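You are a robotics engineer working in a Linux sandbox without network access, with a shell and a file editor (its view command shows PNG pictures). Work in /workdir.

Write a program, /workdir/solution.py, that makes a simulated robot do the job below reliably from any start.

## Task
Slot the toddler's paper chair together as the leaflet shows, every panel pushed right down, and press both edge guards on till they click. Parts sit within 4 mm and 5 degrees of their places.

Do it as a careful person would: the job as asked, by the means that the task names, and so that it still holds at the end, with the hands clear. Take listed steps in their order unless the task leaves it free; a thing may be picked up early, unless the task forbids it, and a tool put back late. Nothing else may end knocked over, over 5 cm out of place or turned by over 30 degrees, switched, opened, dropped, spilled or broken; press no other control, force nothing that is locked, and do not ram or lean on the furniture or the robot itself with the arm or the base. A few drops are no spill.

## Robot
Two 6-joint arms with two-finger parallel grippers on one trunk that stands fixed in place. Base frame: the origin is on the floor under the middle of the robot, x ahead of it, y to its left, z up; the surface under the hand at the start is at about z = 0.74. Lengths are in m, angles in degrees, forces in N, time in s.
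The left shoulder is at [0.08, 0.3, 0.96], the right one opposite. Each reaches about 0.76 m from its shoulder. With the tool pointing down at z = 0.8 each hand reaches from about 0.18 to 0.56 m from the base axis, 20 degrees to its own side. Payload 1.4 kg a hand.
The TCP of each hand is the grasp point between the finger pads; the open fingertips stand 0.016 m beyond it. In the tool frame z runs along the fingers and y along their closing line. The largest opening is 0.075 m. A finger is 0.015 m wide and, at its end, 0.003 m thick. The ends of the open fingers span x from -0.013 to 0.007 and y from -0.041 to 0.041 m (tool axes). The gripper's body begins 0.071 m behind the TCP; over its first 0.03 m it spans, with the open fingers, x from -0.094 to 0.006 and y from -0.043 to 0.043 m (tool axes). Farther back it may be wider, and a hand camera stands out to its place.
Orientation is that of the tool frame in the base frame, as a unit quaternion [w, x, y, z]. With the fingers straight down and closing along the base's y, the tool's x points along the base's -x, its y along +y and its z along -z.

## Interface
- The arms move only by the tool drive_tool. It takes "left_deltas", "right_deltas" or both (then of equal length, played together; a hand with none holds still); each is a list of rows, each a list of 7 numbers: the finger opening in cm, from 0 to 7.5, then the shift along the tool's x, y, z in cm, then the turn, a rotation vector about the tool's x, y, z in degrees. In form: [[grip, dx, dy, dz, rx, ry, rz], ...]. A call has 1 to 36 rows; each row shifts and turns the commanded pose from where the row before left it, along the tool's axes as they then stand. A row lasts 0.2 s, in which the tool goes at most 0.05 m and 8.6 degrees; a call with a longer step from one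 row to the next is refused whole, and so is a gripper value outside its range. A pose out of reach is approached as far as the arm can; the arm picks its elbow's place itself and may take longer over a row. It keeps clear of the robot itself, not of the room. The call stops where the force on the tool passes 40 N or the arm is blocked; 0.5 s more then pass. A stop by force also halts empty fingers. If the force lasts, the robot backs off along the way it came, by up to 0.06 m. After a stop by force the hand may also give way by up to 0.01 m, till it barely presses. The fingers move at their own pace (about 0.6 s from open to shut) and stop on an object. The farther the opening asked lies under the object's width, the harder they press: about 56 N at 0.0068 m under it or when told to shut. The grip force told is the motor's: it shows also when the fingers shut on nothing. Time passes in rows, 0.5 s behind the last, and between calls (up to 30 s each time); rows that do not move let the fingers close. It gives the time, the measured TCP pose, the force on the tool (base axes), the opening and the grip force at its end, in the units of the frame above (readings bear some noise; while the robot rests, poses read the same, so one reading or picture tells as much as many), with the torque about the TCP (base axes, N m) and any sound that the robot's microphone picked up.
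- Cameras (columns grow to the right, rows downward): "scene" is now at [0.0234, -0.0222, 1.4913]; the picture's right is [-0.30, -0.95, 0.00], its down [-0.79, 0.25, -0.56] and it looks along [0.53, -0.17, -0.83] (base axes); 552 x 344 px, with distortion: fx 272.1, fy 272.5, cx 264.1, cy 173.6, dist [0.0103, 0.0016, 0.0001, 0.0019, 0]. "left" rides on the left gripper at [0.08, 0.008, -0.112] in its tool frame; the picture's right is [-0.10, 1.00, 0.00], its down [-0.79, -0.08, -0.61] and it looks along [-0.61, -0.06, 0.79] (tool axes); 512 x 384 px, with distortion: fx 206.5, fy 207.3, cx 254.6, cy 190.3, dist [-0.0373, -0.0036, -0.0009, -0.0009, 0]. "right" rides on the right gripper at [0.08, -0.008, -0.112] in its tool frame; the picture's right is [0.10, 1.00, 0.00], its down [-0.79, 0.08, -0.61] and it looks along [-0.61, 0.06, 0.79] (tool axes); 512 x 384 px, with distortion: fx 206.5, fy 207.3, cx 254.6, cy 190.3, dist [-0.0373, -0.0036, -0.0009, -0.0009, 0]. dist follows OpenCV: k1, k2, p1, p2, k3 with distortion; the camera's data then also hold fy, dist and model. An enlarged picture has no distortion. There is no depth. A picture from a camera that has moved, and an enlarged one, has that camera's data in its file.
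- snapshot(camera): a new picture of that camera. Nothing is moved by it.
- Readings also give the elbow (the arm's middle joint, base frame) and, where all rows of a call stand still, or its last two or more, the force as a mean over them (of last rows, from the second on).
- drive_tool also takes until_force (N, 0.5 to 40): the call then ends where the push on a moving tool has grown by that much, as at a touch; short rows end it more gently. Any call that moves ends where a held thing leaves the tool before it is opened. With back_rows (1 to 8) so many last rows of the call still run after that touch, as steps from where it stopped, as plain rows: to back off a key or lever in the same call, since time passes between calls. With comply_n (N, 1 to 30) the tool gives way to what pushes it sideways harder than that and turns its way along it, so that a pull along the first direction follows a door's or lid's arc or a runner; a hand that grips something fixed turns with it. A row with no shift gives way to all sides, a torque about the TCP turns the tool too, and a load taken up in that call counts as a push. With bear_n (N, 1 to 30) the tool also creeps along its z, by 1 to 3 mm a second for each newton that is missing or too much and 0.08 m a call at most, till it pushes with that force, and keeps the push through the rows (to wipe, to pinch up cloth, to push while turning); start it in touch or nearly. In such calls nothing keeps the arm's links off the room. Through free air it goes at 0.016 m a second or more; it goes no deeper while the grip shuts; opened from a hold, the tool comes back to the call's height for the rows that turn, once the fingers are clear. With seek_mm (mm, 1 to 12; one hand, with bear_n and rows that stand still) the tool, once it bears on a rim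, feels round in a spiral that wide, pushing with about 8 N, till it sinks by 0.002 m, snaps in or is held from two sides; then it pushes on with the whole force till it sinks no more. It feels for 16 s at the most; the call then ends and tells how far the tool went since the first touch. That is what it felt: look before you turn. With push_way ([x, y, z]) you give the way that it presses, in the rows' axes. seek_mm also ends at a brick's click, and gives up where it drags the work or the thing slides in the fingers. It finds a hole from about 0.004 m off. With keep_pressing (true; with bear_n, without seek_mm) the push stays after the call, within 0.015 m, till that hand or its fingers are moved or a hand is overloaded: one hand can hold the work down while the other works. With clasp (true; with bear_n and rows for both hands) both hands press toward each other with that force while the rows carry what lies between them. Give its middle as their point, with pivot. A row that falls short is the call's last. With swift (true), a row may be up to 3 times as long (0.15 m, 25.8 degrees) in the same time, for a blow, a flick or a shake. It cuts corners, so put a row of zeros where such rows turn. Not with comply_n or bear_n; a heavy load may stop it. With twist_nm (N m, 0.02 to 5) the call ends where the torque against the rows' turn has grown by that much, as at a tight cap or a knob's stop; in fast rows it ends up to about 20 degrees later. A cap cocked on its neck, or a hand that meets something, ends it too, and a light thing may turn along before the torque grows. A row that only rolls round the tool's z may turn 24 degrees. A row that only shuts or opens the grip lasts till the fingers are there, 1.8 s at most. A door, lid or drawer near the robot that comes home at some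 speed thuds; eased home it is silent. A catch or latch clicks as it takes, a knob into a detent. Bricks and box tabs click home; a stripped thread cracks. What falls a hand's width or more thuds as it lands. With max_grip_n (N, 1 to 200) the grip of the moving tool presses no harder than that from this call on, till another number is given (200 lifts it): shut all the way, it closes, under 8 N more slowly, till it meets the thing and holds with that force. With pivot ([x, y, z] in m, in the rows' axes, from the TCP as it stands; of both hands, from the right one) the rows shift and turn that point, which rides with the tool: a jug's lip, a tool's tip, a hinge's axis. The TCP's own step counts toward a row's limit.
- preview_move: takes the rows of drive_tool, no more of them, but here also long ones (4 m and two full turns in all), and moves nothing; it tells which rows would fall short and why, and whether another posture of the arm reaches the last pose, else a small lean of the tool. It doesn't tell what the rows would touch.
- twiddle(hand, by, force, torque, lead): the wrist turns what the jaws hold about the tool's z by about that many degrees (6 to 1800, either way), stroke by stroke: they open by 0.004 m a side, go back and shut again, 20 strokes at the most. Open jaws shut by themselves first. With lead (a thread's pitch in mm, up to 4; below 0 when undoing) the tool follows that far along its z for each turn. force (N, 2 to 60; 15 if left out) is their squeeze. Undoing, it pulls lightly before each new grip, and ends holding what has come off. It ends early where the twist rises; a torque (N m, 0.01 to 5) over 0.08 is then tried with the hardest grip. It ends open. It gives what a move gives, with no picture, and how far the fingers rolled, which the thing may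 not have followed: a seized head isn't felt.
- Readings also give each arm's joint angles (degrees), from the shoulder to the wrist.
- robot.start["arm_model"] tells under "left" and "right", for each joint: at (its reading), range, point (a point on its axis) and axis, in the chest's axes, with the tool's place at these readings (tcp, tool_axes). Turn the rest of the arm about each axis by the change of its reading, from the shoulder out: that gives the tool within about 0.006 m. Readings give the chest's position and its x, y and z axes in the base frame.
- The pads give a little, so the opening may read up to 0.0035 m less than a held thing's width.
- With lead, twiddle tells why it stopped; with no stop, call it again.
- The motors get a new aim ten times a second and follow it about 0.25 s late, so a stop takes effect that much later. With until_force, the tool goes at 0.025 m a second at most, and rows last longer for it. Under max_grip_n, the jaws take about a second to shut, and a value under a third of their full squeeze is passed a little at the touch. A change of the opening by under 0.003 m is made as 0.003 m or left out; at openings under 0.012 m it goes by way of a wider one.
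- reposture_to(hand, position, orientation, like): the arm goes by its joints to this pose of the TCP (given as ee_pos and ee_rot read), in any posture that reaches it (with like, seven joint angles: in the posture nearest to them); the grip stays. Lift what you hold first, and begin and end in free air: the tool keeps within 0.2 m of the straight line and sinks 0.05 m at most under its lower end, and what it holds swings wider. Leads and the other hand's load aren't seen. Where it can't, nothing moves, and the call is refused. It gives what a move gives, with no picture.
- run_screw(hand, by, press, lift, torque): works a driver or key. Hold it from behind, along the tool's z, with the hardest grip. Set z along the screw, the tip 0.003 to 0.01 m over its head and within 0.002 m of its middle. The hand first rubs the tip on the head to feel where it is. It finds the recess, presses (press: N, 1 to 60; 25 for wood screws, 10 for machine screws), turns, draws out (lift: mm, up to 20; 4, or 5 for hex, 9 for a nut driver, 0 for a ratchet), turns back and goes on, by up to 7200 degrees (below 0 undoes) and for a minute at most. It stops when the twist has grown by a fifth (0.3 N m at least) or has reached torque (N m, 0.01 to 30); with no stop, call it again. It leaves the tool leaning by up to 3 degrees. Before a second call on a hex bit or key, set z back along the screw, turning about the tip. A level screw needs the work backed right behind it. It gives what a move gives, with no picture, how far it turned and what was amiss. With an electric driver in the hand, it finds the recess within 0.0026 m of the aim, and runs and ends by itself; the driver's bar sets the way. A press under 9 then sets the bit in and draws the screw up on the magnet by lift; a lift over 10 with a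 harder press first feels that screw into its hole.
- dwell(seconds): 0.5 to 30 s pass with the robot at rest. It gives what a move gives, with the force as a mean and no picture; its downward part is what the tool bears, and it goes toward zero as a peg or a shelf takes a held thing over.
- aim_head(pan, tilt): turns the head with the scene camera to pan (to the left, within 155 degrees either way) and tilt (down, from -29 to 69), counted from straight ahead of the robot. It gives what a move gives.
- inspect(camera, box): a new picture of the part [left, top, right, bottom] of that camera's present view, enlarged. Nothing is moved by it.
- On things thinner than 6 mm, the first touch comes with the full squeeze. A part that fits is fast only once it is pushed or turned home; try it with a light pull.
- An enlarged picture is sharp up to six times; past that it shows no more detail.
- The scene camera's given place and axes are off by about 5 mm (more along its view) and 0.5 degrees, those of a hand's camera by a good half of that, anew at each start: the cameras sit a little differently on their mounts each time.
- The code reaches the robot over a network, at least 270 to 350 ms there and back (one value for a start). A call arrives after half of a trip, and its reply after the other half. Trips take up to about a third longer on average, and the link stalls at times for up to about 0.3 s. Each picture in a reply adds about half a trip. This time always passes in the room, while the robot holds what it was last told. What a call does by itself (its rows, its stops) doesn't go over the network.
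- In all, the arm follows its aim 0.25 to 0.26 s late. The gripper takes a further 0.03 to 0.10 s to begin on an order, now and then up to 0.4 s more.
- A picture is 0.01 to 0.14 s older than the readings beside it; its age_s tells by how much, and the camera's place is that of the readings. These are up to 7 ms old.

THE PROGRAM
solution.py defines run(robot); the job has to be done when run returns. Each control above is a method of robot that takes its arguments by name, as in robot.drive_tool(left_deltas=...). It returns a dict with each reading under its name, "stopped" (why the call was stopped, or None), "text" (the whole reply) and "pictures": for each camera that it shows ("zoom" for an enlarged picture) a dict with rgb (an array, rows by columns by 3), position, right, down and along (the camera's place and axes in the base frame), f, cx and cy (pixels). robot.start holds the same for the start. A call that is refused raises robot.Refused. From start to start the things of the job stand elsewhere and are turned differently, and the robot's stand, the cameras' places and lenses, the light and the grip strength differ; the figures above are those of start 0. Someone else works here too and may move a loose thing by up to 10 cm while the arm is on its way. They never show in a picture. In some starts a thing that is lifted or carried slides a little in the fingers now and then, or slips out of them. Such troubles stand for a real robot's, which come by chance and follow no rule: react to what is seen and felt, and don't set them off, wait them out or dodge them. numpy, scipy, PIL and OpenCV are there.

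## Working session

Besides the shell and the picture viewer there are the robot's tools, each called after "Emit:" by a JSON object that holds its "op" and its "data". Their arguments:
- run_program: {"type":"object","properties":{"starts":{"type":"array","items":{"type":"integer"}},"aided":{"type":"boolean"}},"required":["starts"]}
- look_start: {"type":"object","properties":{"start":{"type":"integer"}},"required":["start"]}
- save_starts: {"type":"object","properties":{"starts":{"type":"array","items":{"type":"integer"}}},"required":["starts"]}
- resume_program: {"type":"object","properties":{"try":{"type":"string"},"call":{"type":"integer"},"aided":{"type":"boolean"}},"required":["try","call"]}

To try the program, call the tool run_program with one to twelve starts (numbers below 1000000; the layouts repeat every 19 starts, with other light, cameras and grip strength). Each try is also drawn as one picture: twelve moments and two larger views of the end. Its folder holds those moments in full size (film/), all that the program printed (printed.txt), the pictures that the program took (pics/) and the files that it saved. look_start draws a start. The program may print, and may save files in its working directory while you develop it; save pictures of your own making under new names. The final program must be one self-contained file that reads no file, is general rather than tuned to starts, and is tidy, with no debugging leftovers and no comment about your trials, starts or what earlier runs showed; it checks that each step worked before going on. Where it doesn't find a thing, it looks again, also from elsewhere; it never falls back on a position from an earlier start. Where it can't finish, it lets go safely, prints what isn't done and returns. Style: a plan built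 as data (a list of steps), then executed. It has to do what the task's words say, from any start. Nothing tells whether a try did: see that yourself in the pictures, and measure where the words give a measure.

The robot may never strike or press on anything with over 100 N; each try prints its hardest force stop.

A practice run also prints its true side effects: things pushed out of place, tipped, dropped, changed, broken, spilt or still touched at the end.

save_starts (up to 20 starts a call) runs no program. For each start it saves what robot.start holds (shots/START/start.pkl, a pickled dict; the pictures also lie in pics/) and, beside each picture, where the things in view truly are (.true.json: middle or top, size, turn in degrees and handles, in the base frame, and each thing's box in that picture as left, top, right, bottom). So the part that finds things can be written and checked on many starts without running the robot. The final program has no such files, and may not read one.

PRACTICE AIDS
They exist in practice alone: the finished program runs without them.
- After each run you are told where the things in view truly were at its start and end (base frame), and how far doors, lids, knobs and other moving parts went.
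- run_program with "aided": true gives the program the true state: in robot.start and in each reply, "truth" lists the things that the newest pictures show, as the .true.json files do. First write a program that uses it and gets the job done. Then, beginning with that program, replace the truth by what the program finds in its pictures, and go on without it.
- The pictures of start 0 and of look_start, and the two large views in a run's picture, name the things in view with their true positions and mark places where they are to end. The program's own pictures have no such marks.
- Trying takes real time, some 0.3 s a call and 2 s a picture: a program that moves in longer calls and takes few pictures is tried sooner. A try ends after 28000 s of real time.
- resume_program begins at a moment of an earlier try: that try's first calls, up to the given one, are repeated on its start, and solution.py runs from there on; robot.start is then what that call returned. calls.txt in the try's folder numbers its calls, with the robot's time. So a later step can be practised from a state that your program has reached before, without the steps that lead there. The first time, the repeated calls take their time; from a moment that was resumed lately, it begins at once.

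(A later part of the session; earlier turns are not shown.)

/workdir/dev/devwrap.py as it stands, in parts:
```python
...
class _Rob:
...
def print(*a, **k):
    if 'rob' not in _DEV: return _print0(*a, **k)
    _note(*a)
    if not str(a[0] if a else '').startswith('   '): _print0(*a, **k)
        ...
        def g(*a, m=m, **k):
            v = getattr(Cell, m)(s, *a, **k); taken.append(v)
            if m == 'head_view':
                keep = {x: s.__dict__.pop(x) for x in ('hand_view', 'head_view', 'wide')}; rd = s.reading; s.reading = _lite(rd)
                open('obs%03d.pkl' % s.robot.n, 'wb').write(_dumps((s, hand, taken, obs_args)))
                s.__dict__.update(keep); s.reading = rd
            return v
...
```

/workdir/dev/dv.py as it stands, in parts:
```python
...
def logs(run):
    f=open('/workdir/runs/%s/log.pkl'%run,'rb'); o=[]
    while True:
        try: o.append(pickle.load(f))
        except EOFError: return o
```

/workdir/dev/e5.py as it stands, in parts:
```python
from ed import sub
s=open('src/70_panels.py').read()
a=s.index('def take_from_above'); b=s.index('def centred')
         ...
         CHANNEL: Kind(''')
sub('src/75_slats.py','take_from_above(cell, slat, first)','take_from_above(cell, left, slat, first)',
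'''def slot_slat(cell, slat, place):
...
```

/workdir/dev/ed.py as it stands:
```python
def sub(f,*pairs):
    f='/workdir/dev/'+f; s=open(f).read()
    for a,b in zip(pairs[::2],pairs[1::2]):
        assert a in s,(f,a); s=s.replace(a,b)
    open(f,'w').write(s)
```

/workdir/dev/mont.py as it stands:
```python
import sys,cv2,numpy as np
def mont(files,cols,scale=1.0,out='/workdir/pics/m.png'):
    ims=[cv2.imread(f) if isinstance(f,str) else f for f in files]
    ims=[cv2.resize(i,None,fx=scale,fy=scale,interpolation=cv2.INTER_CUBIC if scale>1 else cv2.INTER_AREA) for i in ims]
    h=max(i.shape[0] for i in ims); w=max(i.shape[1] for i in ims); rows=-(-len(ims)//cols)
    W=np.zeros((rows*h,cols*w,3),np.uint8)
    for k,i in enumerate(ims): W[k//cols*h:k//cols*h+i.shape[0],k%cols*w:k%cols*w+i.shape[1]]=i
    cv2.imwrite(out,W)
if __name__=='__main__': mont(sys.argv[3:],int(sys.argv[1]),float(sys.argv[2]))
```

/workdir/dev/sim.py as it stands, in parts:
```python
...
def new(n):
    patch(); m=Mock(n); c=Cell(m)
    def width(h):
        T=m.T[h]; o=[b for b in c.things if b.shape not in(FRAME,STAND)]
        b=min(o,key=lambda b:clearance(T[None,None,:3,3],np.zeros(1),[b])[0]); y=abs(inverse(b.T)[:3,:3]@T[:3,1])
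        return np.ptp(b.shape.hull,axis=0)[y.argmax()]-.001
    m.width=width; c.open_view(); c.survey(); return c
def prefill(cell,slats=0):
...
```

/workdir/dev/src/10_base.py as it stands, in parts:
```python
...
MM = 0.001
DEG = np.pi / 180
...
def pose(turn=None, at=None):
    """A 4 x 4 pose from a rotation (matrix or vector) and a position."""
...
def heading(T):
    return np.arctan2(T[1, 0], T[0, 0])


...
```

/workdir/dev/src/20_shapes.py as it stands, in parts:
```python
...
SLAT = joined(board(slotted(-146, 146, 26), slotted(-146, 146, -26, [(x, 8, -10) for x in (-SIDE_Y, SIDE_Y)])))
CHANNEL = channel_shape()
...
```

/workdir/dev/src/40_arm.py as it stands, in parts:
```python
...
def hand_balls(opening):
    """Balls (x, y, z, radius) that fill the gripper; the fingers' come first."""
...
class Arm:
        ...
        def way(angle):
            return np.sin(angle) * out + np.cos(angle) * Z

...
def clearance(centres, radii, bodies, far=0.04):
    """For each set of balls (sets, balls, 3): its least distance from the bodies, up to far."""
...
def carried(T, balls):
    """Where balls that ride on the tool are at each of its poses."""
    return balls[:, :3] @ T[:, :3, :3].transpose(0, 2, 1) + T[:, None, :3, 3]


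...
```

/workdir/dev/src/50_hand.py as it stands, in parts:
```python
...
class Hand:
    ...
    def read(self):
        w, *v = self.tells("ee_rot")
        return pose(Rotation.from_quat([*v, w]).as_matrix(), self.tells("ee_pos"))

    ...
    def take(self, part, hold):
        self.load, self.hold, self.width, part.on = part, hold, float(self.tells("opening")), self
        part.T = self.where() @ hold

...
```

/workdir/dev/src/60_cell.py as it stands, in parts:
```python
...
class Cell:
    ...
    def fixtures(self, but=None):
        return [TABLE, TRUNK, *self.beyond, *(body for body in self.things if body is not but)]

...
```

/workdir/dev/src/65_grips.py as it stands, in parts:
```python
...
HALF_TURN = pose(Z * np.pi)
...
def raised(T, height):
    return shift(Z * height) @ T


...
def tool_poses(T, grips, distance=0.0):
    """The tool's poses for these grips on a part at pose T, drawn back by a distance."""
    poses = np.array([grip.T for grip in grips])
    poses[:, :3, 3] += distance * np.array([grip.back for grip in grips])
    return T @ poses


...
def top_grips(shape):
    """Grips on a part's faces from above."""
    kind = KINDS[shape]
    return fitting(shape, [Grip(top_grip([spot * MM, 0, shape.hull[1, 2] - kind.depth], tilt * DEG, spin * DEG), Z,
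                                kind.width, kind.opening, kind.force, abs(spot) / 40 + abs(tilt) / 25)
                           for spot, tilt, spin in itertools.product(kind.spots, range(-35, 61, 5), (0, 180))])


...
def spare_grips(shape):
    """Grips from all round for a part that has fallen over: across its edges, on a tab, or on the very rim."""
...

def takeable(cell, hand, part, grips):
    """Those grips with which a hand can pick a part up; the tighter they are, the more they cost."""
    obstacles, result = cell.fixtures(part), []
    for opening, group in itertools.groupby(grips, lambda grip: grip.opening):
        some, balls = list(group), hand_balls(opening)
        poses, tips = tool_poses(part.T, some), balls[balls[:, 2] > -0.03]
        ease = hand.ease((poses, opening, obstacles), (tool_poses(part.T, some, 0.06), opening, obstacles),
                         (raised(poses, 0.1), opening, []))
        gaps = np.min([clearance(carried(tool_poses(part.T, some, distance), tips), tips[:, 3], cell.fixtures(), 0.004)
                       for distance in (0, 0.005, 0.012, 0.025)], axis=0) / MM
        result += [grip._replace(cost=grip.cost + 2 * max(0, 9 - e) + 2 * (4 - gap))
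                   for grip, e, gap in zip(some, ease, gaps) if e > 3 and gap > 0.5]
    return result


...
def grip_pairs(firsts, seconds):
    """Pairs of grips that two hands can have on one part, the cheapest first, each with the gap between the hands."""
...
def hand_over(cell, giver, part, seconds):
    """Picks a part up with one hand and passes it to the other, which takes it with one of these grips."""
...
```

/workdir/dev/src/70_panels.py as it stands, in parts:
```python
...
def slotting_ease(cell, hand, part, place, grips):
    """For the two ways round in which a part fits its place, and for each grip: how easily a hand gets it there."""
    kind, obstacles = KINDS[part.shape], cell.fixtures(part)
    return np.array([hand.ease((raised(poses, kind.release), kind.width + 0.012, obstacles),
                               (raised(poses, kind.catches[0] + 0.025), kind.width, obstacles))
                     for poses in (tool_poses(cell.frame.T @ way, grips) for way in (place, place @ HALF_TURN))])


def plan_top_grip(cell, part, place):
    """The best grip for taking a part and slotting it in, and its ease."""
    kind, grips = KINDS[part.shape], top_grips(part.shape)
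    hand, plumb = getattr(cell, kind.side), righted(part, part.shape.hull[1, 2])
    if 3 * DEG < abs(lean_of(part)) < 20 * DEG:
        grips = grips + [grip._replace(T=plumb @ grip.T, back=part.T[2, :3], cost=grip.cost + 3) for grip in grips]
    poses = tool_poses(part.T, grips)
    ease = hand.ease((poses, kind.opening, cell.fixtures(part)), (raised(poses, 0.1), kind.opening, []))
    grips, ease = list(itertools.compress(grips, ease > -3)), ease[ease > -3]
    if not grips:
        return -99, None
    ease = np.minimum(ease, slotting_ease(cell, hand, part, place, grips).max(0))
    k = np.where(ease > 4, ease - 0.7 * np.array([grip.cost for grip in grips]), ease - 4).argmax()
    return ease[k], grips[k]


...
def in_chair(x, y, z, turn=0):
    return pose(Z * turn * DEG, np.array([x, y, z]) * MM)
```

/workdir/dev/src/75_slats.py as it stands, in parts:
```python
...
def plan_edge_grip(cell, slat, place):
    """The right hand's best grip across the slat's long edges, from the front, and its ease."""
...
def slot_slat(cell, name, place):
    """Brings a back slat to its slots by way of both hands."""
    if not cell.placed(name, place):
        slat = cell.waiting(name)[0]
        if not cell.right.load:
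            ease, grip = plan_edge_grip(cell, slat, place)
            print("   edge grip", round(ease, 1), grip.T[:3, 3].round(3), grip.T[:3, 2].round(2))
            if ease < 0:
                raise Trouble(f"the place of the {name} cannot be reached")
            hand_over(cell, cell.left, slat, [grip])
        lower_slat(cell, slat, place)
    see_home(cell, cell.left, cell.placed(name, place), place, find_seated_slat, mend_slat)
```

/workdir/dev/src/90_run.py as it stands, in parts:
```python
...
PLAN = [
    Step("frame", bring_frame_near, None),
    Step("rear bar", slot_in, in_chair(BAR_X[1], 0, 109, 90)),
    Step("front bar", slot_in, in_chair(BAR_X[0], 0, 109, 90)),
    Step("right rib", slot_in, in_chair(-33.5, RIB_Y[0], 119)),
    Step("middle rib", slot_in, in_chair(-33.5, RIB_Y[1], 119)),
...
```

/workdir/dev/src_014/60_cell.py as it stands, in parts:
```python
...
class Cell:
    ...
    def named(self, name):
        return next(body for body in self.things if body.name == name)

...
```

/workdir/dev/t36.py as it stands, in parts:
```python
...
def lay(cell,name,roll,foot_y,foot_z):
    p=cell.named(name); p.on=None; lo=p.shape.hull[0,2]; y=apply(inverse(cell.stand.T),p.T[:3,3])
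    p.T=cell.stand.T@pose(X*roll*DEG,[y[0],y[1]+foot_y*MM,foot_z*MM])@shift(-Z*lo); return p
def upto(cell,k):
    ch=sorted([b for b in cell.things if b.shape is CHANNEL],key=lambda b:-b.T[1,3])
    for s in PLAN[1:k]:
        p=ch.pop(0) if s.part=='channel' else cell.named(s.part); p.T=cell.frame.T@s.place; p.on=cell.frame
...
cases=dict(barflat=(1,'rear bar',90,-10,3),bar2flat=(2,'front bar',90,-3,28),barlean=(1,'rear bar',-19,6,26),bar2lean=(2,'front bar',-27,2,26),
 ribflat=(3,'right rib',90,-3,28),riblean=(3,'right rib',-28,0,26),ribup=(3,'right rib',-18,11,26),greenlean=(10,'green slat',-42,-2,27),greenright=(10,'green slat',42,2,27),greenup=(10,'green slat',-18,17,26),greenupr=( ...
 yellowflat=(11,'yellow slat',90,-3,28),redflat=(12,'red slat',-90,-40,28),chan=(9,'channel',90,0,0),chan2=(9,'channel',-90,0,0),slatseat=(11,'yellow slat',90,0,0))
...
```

```bash
cd /workdir/dev; cat devwrap.py; cat x3.py; cat build.py; ls /workdir/runs
```

```text
# ================================================================ DEV ONLY
import pickle as _pk, time as _tm, base64 as _b64, traceback as _tb, sys as _sys, types as _ty, io as _io
_SH = dict(FRAME=FRAME, BAR=BAR, RIB=RIB, SLAT=SLAT, CHANNEL=CHANNEL, GUARD=GUARD, STAND=STAND, CAMERA_BOOM=CAMERA_BOOM)
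_CL = {k: v for k, v in list(globals().items()) if isinstance(v, type) and v.__module__ == Body.__module__}
class _P(_pk.Pickler):
    def persistent_id(s, o):
        if isinstance(o, Shape):
            for k, v in _SH.items():
                if o is v: return 'S' + k
        if isinstance(o, type) and _CL.get(o.__name__) is o: return 'C' + o.__name__
        if isinstance(o, _Rob): return 'R'
    def reducer_override(s, o):
        if type(o) is View:
            d = {k: v for k, v in o.__dict__.items() if k not in ('maps', 'tones', 'rgb')}
            return _blank, (), dict(d, png=cv2.imencode('.png', o.rgb)[1].tobytes())
        return NotImplemented
def _blank(): return View.__new__(View)
def _set(s, d):
    s.__dict__.update(d); s.rgb = cv2.imdecode(np.frombuffer(s.__dict__.pop('png'), 'u1'), 1); s.maps = {}
    s.tones = cv2.GaussianBlur(np.log(s.rgb.astype(np.float32) + 12), (0, 0), 0.8)
View.__setstate__ = _set
_P.persistent_id0 = _P.persistent_id
_P.persistent_id = lambda s, o: 'B' if o is _blank else _P.persistent_id0(s, o)
def _dumps(o):
    f = _io.BytesIO(); _P(f, 4).dump(o); return f.getvalue()
def _loads(b, rob=None):
    u = _pk.Unpickler(_io.BytesIO(b))
    u.persistent_load = lambda k: _blank if k == 'B' else rob if k == 'R' else _SH[k[1:]] if k[0] == 'S' else _CL[k[1:]]
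    return u.load()
class _Rob:
    def __init__(s, robot):
        s.robot, s.start, s.Refused, s.n, s.truth, s.log = robot, robot.start, robot.Refused, 0, robot.start.get('truth'), open('log.pkl', 'ab')
        s.notes = open('notes.txt', 'a')
    def __getattr__(s, name):
        def f(**k):
            s.n += 1
            r = getattr(s.robot, name)(**k)
            if r.get('pictures') and r.get('truth'): s.truth = r['truth']
            c = _DEV.get('cell')
            _pk.dump((s.n, name, k, {a: b for a, b in r.items() if a != 'pictures'}, c and [h.command for h in c.hands]), s.log); s.log.flush()
            if r.get('stopped') or any(w in r.get('text', '').lower() for w in ('sound', 'click', 'thud', 'leant', 'out of reach', 'slid', 'left the', 'heard')) or 'now the measured' in r.get('text', ''):
                _note('call', s.n, name, [l[:200] for l in r['text'].split('\n') if not l.startswith(('left', 'right', 'chest', 'head', 'clock'))])
            return r
        return f
_DEV = {}
_print0 = print
def print(*a, **k):
    if 'rob' not in _DEV: return _print0(*a, **k)
    _note(*a)
    if not str(a[0] if a else '').startswith('   '): _print0(*a, **k)
def _note(*a):
    r = _DEV['rob']; r.notes.write(' '.join(map(str, a)) + '\n'); r.notes.flush()
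def _tw(v): return ' '.join('%.1f' % x for x in v * [1e3, 1e3, 1e3, 57.3, 57.3, 57.3])
_observe0 = Cell.observe
def _observe(s, hand, *a, **k):
    T0, H0, F0 = hand.where(), hand.hold, s.frame.T
    taken = []
    for m in ('hand_view', 'head_view'):
        def g(*a, m=m, **k):
            v = getattr(Cell, m)(s, *a, **k); taken.append(v)
            if m == 'head_view':
                keep = {x: s.__dict__.pop(x) for x in ('hand_view', 'head_view', 'wide')}; rd = s.reading; s.reading = _lite(rd)
                open('obs%03d.pkl' % s.robot.n, 'wb').write(_dumps((s, hand, taken, obs_args)))
                s.__dict__.update(keep); s.reading = rd
            return v
        setattr(s, m, g)
    obs_args = (a, k)
    try:
        return _observe0(s, hand, *a, **k)
    finally:
        del s.hand_view, s.head_view
        st = [b for b in s.things if b.on is not hand]
        ag = lambda v, b: '%.2f/%d' % agreement(v, b, s.things)
        fo = [hand.load] if hand.load else [a[3]] if len(a) > 3 else [p for p, _ in (a[1] if len(a) > 1 else k.get('loose', ()))]
        _note('obs', s.robot.n, hand.side[0], 'hand', _tw(twist(T0, hand.where())), '| hold', _tw(twist(inverse(H0), inverse(hand.hold))) if hand.load else '',
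              '| all', ag(taken[:-1], st), ag(taken[-1:], st), 'part', ag(taken[:-1], fo), ag(taken[-1:], fo), '| fr', _tw(twist(F0, s.frame.T))[:9])
Cell.observe = _observe
def _lite(r): return {k: v for k, v in r.items() if k != 'pictures'}
def _check(cell, tag):
    rd = cell.reading; cell.reading = _lite(rd)
    open('ck_%s.pkl' % tag, 'wb').write(_dumps(cell)); cell.reading = rd
    _note('== checkpoint', tag, 'call', cell.robot.n, 'clock', rd.get('clock'), _tm.strftime('%H:%M:%S'))
def _cell(robot):
    rob = _DEV['rob'] = _Rob(robot)
    if _CK:
        cs = [(_loads(_b64.b64decode(b), rob), n) for b, n in _CK]
        cell, rob.n = min(cs, key=lambda c: abs(c[0].reading['clock'] - robot.start['clock']) + 100 * sum(np.abs(np.subtract(c[0].reading[k], robot.start[k])).sum() for k in ('left_ee_pos', 'right_ee_pos')))
        cell.reading.update(robot.start)
    else:
        cell = Cell(rob)
    _DEV['cell'] = cell
    return cell
def _rel(cell):
    """truth of the parts in chair axes"""
    cell.head_view(); T = cell.robot.truth
    if not T: return
    f = [t for t in T if 'frame' in t['name']][0]; F = inverse(pose(Z * (f['yaw'] + 90) * DEG, [*f['centre'][:2], .74]))
    places = [s.place[:3, 3] * 1e3 for s in PLAN[1:-1]]; good = []; out = []
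    for t in T:
        if not any(k in t['name'] for k in ('bar', 'rib', 'chan', 'slat', 'guard')) or 'yaw' not in t: continue
        p = apply(F, t['centre']) * 1e3; d = min(np.linalg.norm(p - q) for q in places); a = (t['yaw'] - f['yaw'] + 45) % 90 - 45
        if d < 3.6 and abs(a) < 4 and t['tilt'] < 4: good.append(d)
        elif abs(p[1]) < 170 or t['tilt'] > 15: out.append('%s %s %d %d' % (t['name'][-6:], p.round().astype(int), a, t['tilt']))
    print('TRUE in place', len(good), 'worst %.1f' % max(good, default=0), '; off:', out)
def _layout(robot):
    f = [t for t in robot.start['truth'] if 'frame' in t['name']][0]['centre']
    L = [(.41,-.103),(.572,-.097),(.413,-.021),(.374,.083),(.441,-.021),(.481,.047),(.471,.028),(.448,-.05),(.421,.05),(.566,-.082),(.428,-.059),(.492,-.004),(.414,.015),(.48,.081),(.496,.012),(.475,-.088),(.493,.143),(.444,.027),(.431,.017)]
    return int(np.linalg.norm(np.array(L) - f[:2], axis=1).argmin())
_CK, _CKN = None, 0


def run(robot):
    cell=_cell(robot)
    try:
        if not _CK and not cell.beyond: cell.open_view()
        for k in range(getattr(cell,'next',0),len(PLAN)):
            print('   ####',k,PLAN[k].part)
            if not carry_out(cell,PLAN[k]):
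                give_up(cell,PLAN[k:]); break
            cell.next=k+1; _check(cell,str(k))
        else: print('done')
    except Exception: print(_tb.format_exc()[-500:])
    _rel(cell)
"""build.py [experiment.py] [runfolder:tag ...]: writes /workdir/solution.py; 'final' = no dev code"""
import sys,glob,base64,re
src=''.join(open(f).read() for f in sorted(glob.glob('/workdir/dev/src/[1-9]*.py')))
a=sys.argv[1:]
if a[0]!='final':
    src+=open('/workdir/dev/devwrap.py').read()
    cks=[]
    for x in a[1:]:
        r,t=x.split(':'); d='/workdir/runs/'+r; n=re.findall(r'== checkpoint %s call (\d+)'%t,open(d+'/notes.txt').read())[-1]
        cks.append((base64.b64encode(open(d+'/ck_%s.pkl'%t,'rb').read()),int(n))); print('resume',r,'at call',n)
    src+="_CK = %r\n"%cks
    src+=open('/workdir/dev/'+a[0]).read()
open('/workdir/solution.py','w').write(src.rstrip()+'\n')
002_start1
003_start8
004_start8
005_start8
006_start8
007_start8
008_start1
008_start16
008_start4
008_start5
008_start9
009_start11
009_start12
009_start3
009_start8
010_start11
010_start14
010_start6
010_start8
011_start20
011_start24
011_start25
011_start27
012_start1
012_start13
012_start5
012_start9
013_start19
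013_start21
013_start23
013_start26
013_start28
013_start32
013_start33
013_start35
014_start39
014_start41
014_start45
014_start52
015_start45
016_start54
016_start57
016_start62
016_start66
017_start81
017_start86
017_start89
017_start91
```

```bash
cd /workdir/dev; cat > t37.py <<'E'
"""why no hand-over: t37.py start case"""
import sys
cs=sys.argv[2:]; sys.argv=sys.argv[:2]+['none']
src=open('t36.py').read().split('for c in sys.argv')[0]
exec(src)
for c in cs:
    k,name,roll,fy,fz=cases[c]; cell=new(n)
    if g is not None: cell.frame.T=g
    upto(cell,k)
    if c=='slatseat':
        p=cell.named(name); p.on=None; p.T=cell.frame.T@in_chair(-20,0,163,-80)@pose(X*roll*DEG)
    else: p=lay(cell,name,roll,fy,fz)
    hand=cell.left; print('==',c,p.T[:3,3].round(3),round(heading(p.T)/DEG),'frame',cell.frame.T[:2,3].round(3),round(heading(cell.frame.T)/DEG))
    grips=top_grips(p.shape)+spare_grips(p.shape); obstacles=cell.fixtures(p)
    for opening,group in itertools.groupby(grips,lambda g:g.opening):
        some=list(group); balls=hand_balls(opening); poses=tool_poses(p.T,some); tips=balls[balls[:,2]>-.03]
        ease=hand.ease((poses,opening,obstacles),(tool_poses(p.T,some,.06),opening,obstacles),(raised(poses,.1),opening,[]))
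        gaps=np.min([clearance(carried(tool_poses(p.T,some,d),tips),tips[:,3],cell.fixtures(),.004) for d in (0,.005,.012,.025)],axis=0)/MM
        print(' opening',opening,len(some),'ease>3',(ease>3).sum(),'gap>.5',(gaps>.5).sum(),'both',((ease>3)&(gaps>.5)).sum(),'best gap among easy',gaps[ease>3].max(initial=-99).round(1),'best ease among gap',ease[gaps>.5].max(initial=-99).round(1))
    firsts=takeable(cell,hand,p,grips)
    if p.shape is SLAT: seconds=[plan_edge_grip(cell,p,PLAN[k].place)[1]]
    else:
        gs=top_grips(p.shape); e=slotting_ease(cell,cell.right,p,PLAN[k].place,gs).max(0); seconds=[g_._replace(cost=g_.cost+12-e_) for g_,e_ in zip(gs,e) if e_>2]
    pairs=grip_pairs(firsts,seconds) if seconds and firsts else []
    print(' firsts',len(firsts),'seconds',len(seconds),'pairs',len(pairs))
    for f in sorted(firsts,key=lambda f:f.cost)[:5]: print('   ',(f.T[:3,3]/MM).round(),f.T[:3,2].round(2),f.T[:3,0].round(2),round(f.cost,1))
E
time python3 t37.py 15 barflat bar2flat ribflat redflat slatseat 2>&1 | grep -v '^   frame'
```

```text
== barflat [0.465 0.047 0.743] 2 frame [ 0.401 -0.079] 1
 opening 0.026000000000000002 302 ease>3 0 gap>.5 0 both 0 best gap among easy -99.0 best ease among gap -99.0
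 opening 0.056 368 ease>3 0 gap>.5 2 both 0 best gap among easy -99.0 best ease among gap -5.2
 opening 0.02 40 ease>3 0 gap>.5 0 both 0 best gap among easy -99.0 best ease among gap -99.0
 firsts 0 seconds 56 pairs 0
== bar2flat [0.463 0.088 0.768] 2 frame [ 0.401 -0.079] 1
 opening 0.026000000000000002 302 ease>3 0 gap>.5 0 both 0 best gap among easy -99.0 best ease among gap -99.0
 opening 0.056 368 ease>3 0 gap>.5 6 both 0 best gap among easy -99.0 best ease among gap -12.0
 opening 0.02 40 ease>3 0 gap>.5 0 both 0 best gap among easy -99.0 best ease among gap -99.0
 firsts 0 seconds 200 pairs 0
== ribflat [0.502 0.133 0.768] 2 frame [ 0.401 -0.079] 1
 opening 0.026000000000000002 132 ease>3 0 gap>.5 0 both 0 best gap among easy -99.0 best ease among gap -99.0
 opening 0.046 384 ease>3 0 gap>.5 5 both 0 best gap among easy -99.0 best ease among gap -11.0
 opening 0.02 56 ease>3 0 gap>.5 0 both 0 best gap among easy -99.0 best ease among gap -99.0
 firsts 0 seconds 80 pairs 0
== redflat [0.455 0.326 0.768] 2 frame [ 0.401 -0.079] 1
 opening 0.026000000000000002 526 ease>3 0 gap>.5 0 both 0 best gap among easy -99.0 best ease among gap -99.0
 opening 0.066 600 ease>3 96 gap>.5 227 both 77 best gap among easy 4.0 best ease among gap 12.0
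 opening 0.02 206 ease>3 0 gap>.5 12 both 0 best gap among easy -99.0 best ease among gap -31.9
 firsts 77 seconds 1 pairs 0
    [15. -7.  0.] [0. 1. 0.] [-1.  0.  0.] 4.1
    [30. -7.  0.] [0. 1. 0.] [-1.  0.  0.] 4.5
    [-45.  -7.   0.] [0. 1. 0.] [-1.  0.  0.] 4.9
    [45. -7.  0.] [0. 1. 0.] [-1.  0.  0.] 4.9
    [-60.  -7.   0.] [0. 1. 0.] [-1.  0.  0.] 5.3
== slatseat [ 0.381 -0.079  0.903] -79 frame [ 0.401 -0.079] 1
 opening 0.026000000000000002 526 ease>3 0 gap>.5 0 both 0 best gap among easy -99.0 best ease among gap -99.0
 opening 0.066 600 ease>3 24 gap>.5 30 both 0 best gap among easy 0.1 best ease among gap -20.8
 opening 0.02 206 ease>3 0 gap>.5 0 both 0 best gap among easy -99.0 best ease among gap -99.0
 firsts 0 seconds 1 pairs 0
real	0m37.412s
user	0m34.347s
sys	0m1.896s
```

```bash
cd /workdir/runs/017_start91; grep -n "####" notes.txt | tail -3; awk '/#### 10/{f=1} f' notes.txt | cut -c1-220 | head -30; cat /workdir/dev/t30.py; ls | grep -v obs | head -30
```

```text
126:   #### 8 channel
141:   #### 9 channel
162:   #### 10 green slat
   #### 10 green slat
   edge grip 12.0 [0. 0. 0.] [ 0.    0.94 -0.34]
obs 352 l hand -6.1 7.6 -4.2 -0.3 -0.2 -0.3 | hold  | all 0.87/591 0.90/614 part 0.89/75 0.95/106 | fr -0.0 -0.3
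obs 356 l hand 0.6 -1.3 0.2 0.3 -0.0 0.1 | hold  | all 0.80/505 0.91/592 part 0.89/56 0.96/95 | fr 0.1 0.1 0
call 360 drive_tool ['stopped in row 4 (left hand): the held thing left the tool; the commanded pose is now the measured one']
green slat: the green slat slipped out of the left hand
green slat: the green slat is not found
   edge grip 12.0 [0. 0. 0.] [ 0.    0.94 -0.34]
obs 375 l hand -0.5 -0.5 0.6 0.0 -0.3 -0.5 | hold  | all 0.68/487 0.84/385 part 0.51/63 0.40/25 | fr 0.1 -0.5 
green slat: the green slat is not where it was
   edge grip 12.0 [0. 0. 0.] [ 0.    0.94 -0.34]
obs 385 l hand 0.0 0.3 0.2 -0.1 -0.1 -0.2 | hold  | all 0.69/438 0.88/322 part 0.64/53 0.00/0 | fr -0.0 -0.5
obs 388 l hand 0.1 0.2 0.5 -0.0 0.1 -0.1 | hold  | all 0.67/379 0.85/291 part 0.52/54 0.00/0 | fr -0.0 0.1 
call 390 drive_tool ["stopped in row 3 (left hand): the force on the tool changed by as much as was asked; the commanded pose now lies on the row's line, as far along as the tool got"]
green slat: the left hand met something on its way to the green slat
Not done: green slat, yellow slat, red slat, guard, guard, whole chair
TRUE in place 8 worst 1.1 ; off: ['k slat [ 56 405  43] -2 42']
"""compact trace: t30.py run a b side key"""
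from dv import *
run=sys.argv[1]; a,b=map(int,sys.argv[2:4]); side=sys.argv[4]; key=sys.argv[5]; zmin=float(sys.argv[6]) if len(sys.argv)>6 else 0
for n,name,k,r,cmd in logs(run):
    if a<=n<=b and name=='drive_tool':
        T=r.get('truth') or []; f=[t for t in T if 'frame' in t['name']]
        print(n,[(x[0],len(y)) for x,y in k.items() if 'deltas' in x],r['clock'],np.array(r[side+'_ee_pos']),'F',r[side+'_contact_force'],'op',r[side+'_opening'],r[side+'_gripper_force'],
          'fr',[(t['centre'],t['yaw'],t['tilt']) for t in f],[(t['centre'],t['yaw'],t['tilt']) for t in T if key in t['name'] and t['centre'][2]>zmin][-1:],(r['stopped'] or '')[-30:])
calls.txt
ck_0.pkl
ck_1.pkl
ck_2.pkl
ck_3.pkl
ck_4.pkl
ck_5.pkl
ck_6.pkl
ck_7.pkl
ck_8.pkl
ck_9.pkl
film
film.png
log.pkl
notes.txt
pics
printed.txt
solution.py
```

```bash
cd /workdir/dev; python3 t30.py 017_start91 356 364 left slat 2>&1 | cut -c1-330; python3 - <<'E'
import sys; sys.path.insert(0,'.')
from dv import *
for n,name,k,r,cmd in logs('017_start91'):
    if n in(359,360): print(n,k, r['text'][:400])
E
```

```text
357 [('l', 2)] 540.2 [0.402 0.299 0.787] F [-0.2, -0.6, 1.1] op 0.0262 0.0 fr [([0.425, -0.09, 0.912], -86.0, 0)] [([0.453, 0.337, 0.775], 2.0, 0)] 
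358 [('l', 1)] 541.3 [0.401 0.3   0.784] F [0.5, -1.1, 0.5] op 0.0262 0.0 fr [([0.425, -0.09, 0.912], -86.0, 0)] [([0.453, 0.337, 0.775], 2.0, 0)] 
359 [('l', 1)] 542.6 [0.4   0.301 0.784] F [-0.6, 0.5, 0.6] op 0.0051 50.5 fr [([0.425, -0.09, 0.912], -86.0, 0)] [([0.453, 0.337, 0.775], 2.0, 0)] 
360 [('l', 4)] 544.2 [0.401 0.299 0.885] F [-1.3, -0.3, -1.1] op 0.0 38.5 fr [([0.425, -0.09, 0.912], -86.0, 0)] [([0.453, 0.339, 0.775], 2.0, 6)] d pose is now the measured one
361 [('l', 4)] 547.6 [0.402 0.3   0.945] F [-0.7, 0.0, -0.4] op 0.0 38.0 fr [([0.425, -0.09, 0.912], -86.0, 0)] [([0.453, 0.339, 0.775], 2.0, 6)] 
362 [('l', 10)] 550.6 [0.204 0.604 1.016] F [1.3, 0.9, 0.5] op 0.0 38.3 fr [([0.425, -0.09, 0.912], -86.0, 0)] [([0.453, 0.339, 0.775], 2.0, 6)] 
359 {'left_deltas': [[0.0, 1.1102230246251565e-14, -5.551115123125783e-15, -5.551115123125783e-15, -9.674962853449013e-15, -2.6955048681249913e-14, -2.0815490885663148e-14]], 'max_grip_n': 200} clock: 542.6
left_ee_pos: [0.4001, 0.3006, 0.7838]
left_ee_rot: [0.355, -0.027, 0.934, 0.01]
left_contact_force: [-0.6, 0.5, 0.6]
left_mean force: [0.23, 0.03, 0.56]
left_torque: [0.01, 0.08, 0.01]
left_opening: 0.0051
left_gripper_force: 50.5
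left_joint angles: [0.9, 15.9, 0.0, 149.1, -26.5, 92.8, 3.1]
left_elbow: [0.152, 0.299, 1.2139]
right_ee_pos: [0.2013, -0.6021, 1.0121]
right_ee_rot: [0.109
360 {'left_deltas': [[0.0, -1.7329574222574973, -0.06909024587655188, -1.9279605340812467, 0.029469708895573248, 0.02786607867027118, -0.030634362331829586], [0.0, -1.7374307009647039, -0.05945373592997072, -1.9173363525536613, 0.07182489012426221, 0.009436046705128482, -0.014252309700697992], [0.0, -1.7555976742977375, -0.038247373947208896, -1.9152661643066615, 0.09856075135468645, -0.009258999646628747, -0.01007849745505256], [0.0, -1.7752213113857107, -0.01213047559099345, -1.9237738541612204, 0.10237211669737155, -0.024183793516911037, -0.018566780498498428]]} clock: 544.2
left_ee_pos: [0.4013, 0.2992, 0.8853]
left_ee_rot: [0.353, -0.027, 0.935, 0.009]
left_contact_force: [-1.3, -0.3, -1.1]
left_torque: [-0.04, -0.05, 0.0]
left_opening: 0.0
left_gripper_force: 38.5
left_joint angles: [1.1, -4.7, 0.0, 139.0, 4.3, 92.8, 3.3]
left_elbow: [0.059, 0.3, 1.223]
right_ee_pos: [0.2013, -0.602, 1.0121]
right_ee_rot: [0.109, 0.53, 0.838, -0.069]
right_contact_forc
```

```bash
cd /workdir/dev; python3 - <<'E'
import sys; sys.path.insert(0,'.')
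from dv import *
last=None
for n,name,k,r,cmd in logs('017_start91'):
    if n>=358:
        T=r.get('truth') or []
        s=[(t['name'],t['centre'],t['yaw'],t['tilt']) for t in T if 'slat' in t['name']]
        if s!=last: print(n,name,r.get('clock'),s)
        last=s
E
```

```text
358 drive_tool 541.3 [('back slat', [0.455, 0.303, 0.775], 2.0, 0), ('back slat', [0.456, 0.269, 0.775], 2.0, 0), ('back slat', [0.453, 0.337, 0.775], 2.0, 0)]
359 drive_tool 542.6 [('back slat', [0.455, 0.302, 0.775], 3.0, 0), ('back slat', [0.456, 0.269, 0.775], 2.0, 0), ('back slat', [0.453, 0.337, 0.775], 2.0, 0)]
360 drive_tool 544.2 [('back slat', [0.453, 0.318, 0.783], 2.0, 42), ('back slat', [0.456, 0.269, 0.775], 2.0, 0), ('back slat', [0.453, 0.339, 0.775], 2.0, 6)]
390 drive_tool 591.1 [('back slat', [0.453, 0.318, 0.783], 2.0, 42), ('back slat', [0.456, 0.268, 0.775], 2.0, 1), ('back slat', [0.453, 0.339, 0.775], 2.0, 6)]
391 drive_tool 592.2 [('back slat', [0.453, 0.318, 0.783], 2.0, 42), ('back slat', [0.456, 0.269, 0.775], 2.0, 0), ('back slat', [0.453, 0.339, 0.775], 2.0, 6)]
```

```bash
cd /workdir/dev; cat ed.py; python3 - <<'E'
from ed import sub
sub('70_panels.py','''        grips = grips + [grip._replace(T=plumb @ grip.T, back=part.T[2, :3], cost=grip.cost + 3) for grip in grips]
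    poses = tool_poses(part.T, grips)
    ease = hand.ease((poses, kind.opening, cell.fixtures(part)), (raised(poses, 0.1), kind.opening, []))
    grips, ease = list(itertools.compress(grips, ease > -3)), ease[ease > -3]
    if not grips:
''','''        grips = grips + [grip._replace(T=plumb @ grip.T, back=part.T[2, :3], cost=grip.cost + 3) for grip in grips]
    poses = tool_poses(part.T, grips)
    ease = hand.ease((poses, kind.opening, cell.fixtures(part)), (raised(poses, 0.1), kind.opening, []))
    if not part.on and part.shape is not CHANNEL:
        ease[fingertip_gaps(cell, part, grips) < 1] = -99
    grips, ease = list(itertools.compress(grips, ease > -3)), ease[ease > -3]
    if not grips:
''')
sub('65_grips.py','''def takeable(cell, hand, part, grips):
    """Those grips with which a hand can pick a part up; the tighter they are, the more they cost."""
    obstacles, result = cell.fixtures(part), []
    for opening, group in itertools.groupby(grips, lambda grip: grip.opening):
        some, balls = list(group), hand_balls(opening)
        poses, tips = tool_poses(part.T, some), balls[balls[:, 2] > -0.03]
        ease = hand.ease((poses, opening, obstacles), (tool_poses(part.T, some, 0.06), opening, obstacles),
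                         (raised(poses, 0.1), opening, []))
        gaps = np.min([clearance(carried(tool_poses(part.T, some, distance), tips), tips[:, 3], cell.fixtures(), 0.004)
                       for distance in (0, 0.005, 0.012, 0.025)], axis=0) / MM
        result += [grip._replace(cost=grip.cost + 2 * max(0, 9 - e) + 2 * (4 - gap))
                   for grip, e, gap in zip(some, ease, gaps) if e > 3 and gap > 0.5]
    return result
''','''def fingertip_gaps(cell, part, grips):
    """For grips of one opening: how near (mm) the open fingertips come to anything on their way."""
    balls = hand_balls(grips[0].opening)
    tips = balls[balls[:, 2] > -0.03]
    return np.min([clearance(carried(tool_poses(part.T, grips, distance), tips), tips[:, 3], cell.fixtures(), 0.004)
                   for distance in (0, 0.005, 0.012, 0.025)], axis=0) / MM


def takeable(cell, hand, part, grips):
    """Those grips with which a hand can pick a part up; the tighter they are, the more they cost."""
    obstacles, result = cell.fixtures(part), []
    for opening, group in itertools.groupby(grips, lambda grip: grip.opening):
        some = list(group)
        poses = tool_poses(part.T, some)
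        ease = hand.ease((poses, opening, obstacles), (tool_poses(part.T, some, 0.065), opening, obstacles),
                         (raised(poses, 0.1), opening, []))
        result += [grip._replace(cost=grip.cost + 2 * max(0, 9 - e) + 2 * (4 - gap))
                   for grip, e, gap in zip(some, ease, fingertip_gaps(cell, part, some)) if e > 3 and gap > -0.7]
    return result
''')
sub('75_slats.py','''            hand_over(cell, cell.left, slat, [grip])
''','''            from_behind = grip._replace(T=HALF_TURN @ grip.T, back=HALF_TURN[:3, :3] @ grip.back)
            hand_over(cell, cell.left, slat, [grip] if slat.on is cell.stand else [grip, from_behind])
        if cell.right.hold[2, 1] < 0:
            cell.right.take(slat, cell.right.hold @ HALF_TURN)
''')
E
(timeout 550 python3 t36.py 15 barlean bar2lean riblean ribup redflat slatseat > /tmp/a15.txt 2>&1 &  timeout 550 python3 t36.py 2 barlean bar2lean bar2flat ribflat riblean ribup redflat yellowflat slatseat > /tmp/a2.txt 2>&1; wait); cat /tmp/a15.txt /tmp/a2.txt | grep -v 'lowered\|watch\|seated' | cut -c1-200
```

```text
def sub(f,*pairs):
    f='/workdir/dev/'+f; s=open(f).read()
    for a,b in zip(pairs[::2],pairs[1::2]):
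        assert a in s,(f,a); s=s.replace(a,b)
    open(f,'w').write(s)
   frame 7.2 [-75.   0.   0.   0.   0.   8.]
== 15 barlean    grip 12 -16 25 17
TROUBLE the left arm cannot reach there 0 7
== 15 bar2lean    grip 12 -16 20 0
OK 1
== 15 riblean    grip 3 -25 40 0
OK 1
== 15 ribup    grip 10 -25 50 0
OK 1
== 15 redflat    edge grip 12.0 [0. 0. 0.] [ 0.    0.94 -0.34]
TROUBLE no way is found to pass the red slat from hand to hand 2 4
== 15 slatseat    edge grip 12.0 [0. 0. 0.] [ 0.    0.94 -0.34]
TROUBLE no way is found to pass the yellow slat from hand to hand 4 4
   frame 10.0 False
== 2 barlean    grip 12 -30 30 0
OK 1
== 2 bar2lean    grip 12 -16 15 0
OK 1
== 2 bar2flat    meeting 45 -30 [ 0.3  -0.06  1.  ] first [-30.  13.  35.] [ 0.   -0.97  0.26] 26.0 second [76.  0. 31.] [ 0.34  0.   -0.94] 40
TROUBLE the left hand did not close on the front bar 2 10
== 2 ribflat    meeting 45 -15 [0.38 0.   1.  ] first [-25.  13.  28.] [ 0. -1.  0.] 19.7 second [75.  0. 21.] [ 0.26  0.   -0.97] 40
TROUBLE the left hand did not close on the right rib 1 10
== 2 riblean    grip 5 -25 30 0
OK 4
== 2 ribup    grip 10 -25 50 0
OK 2
== 2 redflat    edge grip 12.0 [0. 0. 0.] [ 0.    0.94 -0.34]
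TROUBLE no way is found to pass the red slat from hand to hand 1 4
== 2 yellowflat    edge grip 12.0 [0. 0. 0.] [ 0.    0.94 -0.34]
   meeting 0 -15 [ 0.3  -0.06  1.06] first [-92.   7.   0.] [ 0.26 -0.97  0.  ] 7.3 second [0. 0. 0.] [ 0.    0.94 -0.34] 40
   drawn [-15.8  -2.5  -3. ] 20
OK 5
== 2 slatseat    edge grip 12.0 [0. 0. 0.] [ 0.    0.94 -0.34]
TROUBLE no way is found to pass the yellow slat from hand to hand 4 4Traceback (most recent call last):
  File "<stdin>", line 2, in <module>
  File "/workdir/dev/ed.py", line 2, in sub
    f='/workdir/dev/'+f; s=open(f).read()
                           ~~~~^^^
FileNotFoundError: [Errno 2] No such file or directory: '/workdir/dev/70_panels.py'
```

```bash
cd /workdir/dev; python3 - <<'E'
from ed import sub
sub('src/70_panels.py','''    grips, ease = list(itertools.compress(grips, ease > -3)), ease[ease > -3]
''','''    if not part.on and part.shape is not CHANNEL:
        ease[fingertip_gaps(cell, part, grips) < 1] = -99
    grips, ease = list(itertools.compress(grips, ease > -3)), ease[ease > -3]
''')
sub('src/65_grips.py','''def takeable(cell, hand, part, grips):
    """Those grips with which a hand can pick a part up; the tighter they are, the more they cost."""
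    obstacles, result = cell.fixtures(part), []
    for opening, group in itertools.groupby(grips, lambda grip: grip.opening):
        some, balls = list(group), hand_balls(opening)
        poses, tips = tool_poses(part.T, some), balls[balls[:, 2] > -0.03]
        ease = hand.ease((poses, opening, obstacles), (tool_poses(part.T, some, 0.06), opening, obstacles),
                         (raised(poses, 0.1), opening, []))
        gaps = np.min([clearance(carried(tool_poses(part.T, some, distance), tips), tips[:, 3], cell.fixtures(), 0.004)
                       for distance in (0, 0.005, 0.012, 0.025)], axis=0) / MM
        result += [grip._replace(cost=grip.cost + 2 * max(0, 9 - e) + 2 * (4 - gap))
                   for grip, e, gap in zip(some, ease, gaps) if e > 3 and gap > 0.5]
    return result
''','''def fingertip_gaps(cell, part, grips):
    """For grips of one opening: how near (mm) the open fingertips come to anything on their way."""
    balls = hand_balls(grips[0].opening)
    tips = balls[balls[:, 2] > -0.03]
    return np.min([clearance(carried(tool_poses(part.T, grips, distance), tips), tips[:, 3], cell.fixtures(), 0.004)
                   for distance in (0, 0.005, 0.012, 0.025)], axis=0) / MM


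def takeable(cell, hand, part, grips):
    """Those grips with which a hand can pick a part up; the tighter they are, the more they cost."""
    obstacles, result = cell.fixtures(part), []
    for opening, group in itertools.groupby(grips, lambda grip: grip.opening):
        some = list(group)
        poses = tool_poses(part.T, some)
        ease = hand.ease((poses, opening, obstacles), (tool_poses(part.T, some, 0.065), opening, obstacles),
                         (raised(poses, 0.1), opening, []))
        result += [grip._replace(cost=grip.cost + 2 * max(0, 9 - e) + 2 * (4 - gap))
                   for grip, e, gap in zip(some, ease, fingertip_gaps(cell, part, some)) if e > 3 and gap > -0.7]
    return result
''')
sub('src/75_slats.py','''            hand_over(cell, cell.left, slat, [grip])
''','''            from_behind = grip._replace(T=HALF_TURN @ grip.T, back=HALF_TURN[:3, :3] @ grip.back)
            hand_over(cell, cell.left, slat, [grip] if slat.on is cell.stand else [grip, from_behind])
        if cell.right.hold[2, 1] < 0:
            cell.right.take(slat, cell.right.hold @ HALF_TURN)
''')
sub('sim.py','''        return np.ptp(b.shape.hull,axis=0)[y.argmax()]-.001
''','''        return getattr(c,h).last_grip.width-.001
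''')
E
(timeout 550 python3 t36.py 15 barlean bar2lean riblean ribup redflat slatseat > /tmp/a15.txt 2>&1 &  timeout 550 python3 t36.py 2 barlean bar2lean bar2flat ribflat riblean ribup redflat yellowflat slatseat > /tmp/a2.txt 2>&1; wait); cat /tmp/a15.txt /tmp/a2.txt | grep -v 'lowered\|watch\|seated\|drawn' | cut -c1-200
```

```text
   frame 7.2 [-75.   0.   0.   0.   0.   8.]
== 15 barlean    grip 10 -44 35 0
OK 1
== 15 bar2lean    grip 12 -16 20 0
OK 1
== 15 riblean    meeting 0 -75 [0.3  0.06 1.  ] first [-32.   0.  41.] [ 0.5   0.   -0.87] 14.6 second [75.  0. 21.] [-0.77  0.   -0.64] 30
OK 6
== 15 ribup    meeting 0 -105 [ 0.3  -0.06  1.  ] first [-75.   0.  21.] [ 0.77  0.   -0.64] 11.7 second [25.  0. 21.] [-0.64  0.   -0.77] 38
OK 8
== 15 redflat    edge grip 12.0 [0. 0. 0.] [ 0.    0.94 -0.34]
   meeting 0 180 [0.3  0.   1.12] first [45. -7.  0.] [0. 1. 0.] 4.9 second [0. 0. 0.] [-0.   -0.94 -0.34] 32
OK 2
== 15 slatseat    edge grip 12.0 [0. 0. 0.] [ 0.    0.94 -0.34]
   meeting 0 -15 [ 0.3  -0.06  1.06] first [-108.   13.    0.] [ 0.26 -0.97  0.  ] 18.9 second [0. 0. 0.] [ 0.    0.94 -0.34] 40
OK 5
   frame 10.0 False
== 2 barlean    grip 12 -30 30 0
OK 1
== 2 bar2lean    grip 12 -16 15 0
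OK 2
== 2 bar2flat    meeting 45 -30 [ 0.3  -0.06  1.  ] first [-30.   7.  36.] [ 0.   -0.97  0.26] 25.2 second [76.  0. 31.] [ 0.34  0.   -0.94] 40
OK 3
== 2 ribflat    meeting 0 30 [ 0.34 -0.06  1.12] first [25. 13. 15.] [ 0.   -0.97  0.26] 14.4 second [-75.   0.  21.] [ 0.77  0.   -0.64] 40
OK 3
== 2 riblean    meeting 0 -75 [0.34 0.06 1.  ] first [-25.  -9.  37.] [ 0.    0.71 -0.71] 6.6 second [75.  0. 21.] [-0.77  0.   -0.64] 38
OK 10
== 2 ribup    grip 1 -25 55 10
OK 2
== 2 redflat    edge grip 12.0 [0. 0. 0.] [ 0.    0.94 -0.34]
   meeting 0 180 [0.3  0.   1.12] first [45. -7.  0.] [0. 1. 0.] 4.9 second [0. 0. 0.] [-0.   -0.94 -0.34] 32
OK 4
== 2 yellowflat    edge grip 12.0 [0. 0. 0.] [ 0.    0.94 -0.34]
   meeting 0 -15 [ 0.3  -0.06  1.06] first [-92.   7.   0.] [ 0.26 -0.97  0.  ] 7.3 second [0. 0. 0.] [ 0.    0.94 -0.34] 40
OK 5
== 2 slatseat    edge grip 12.0 [0. 0. 0.] [ 0.    0.94 -0.34]
   meeting 0 -15 [ 0.3  -0.06  1.06] first [-78.  13.   0.] [ 0.26 -0.97  0.  ] 16.7 second [0. 0. 0.] [ 0.    0.94 -0.34] 34
OK 6
```

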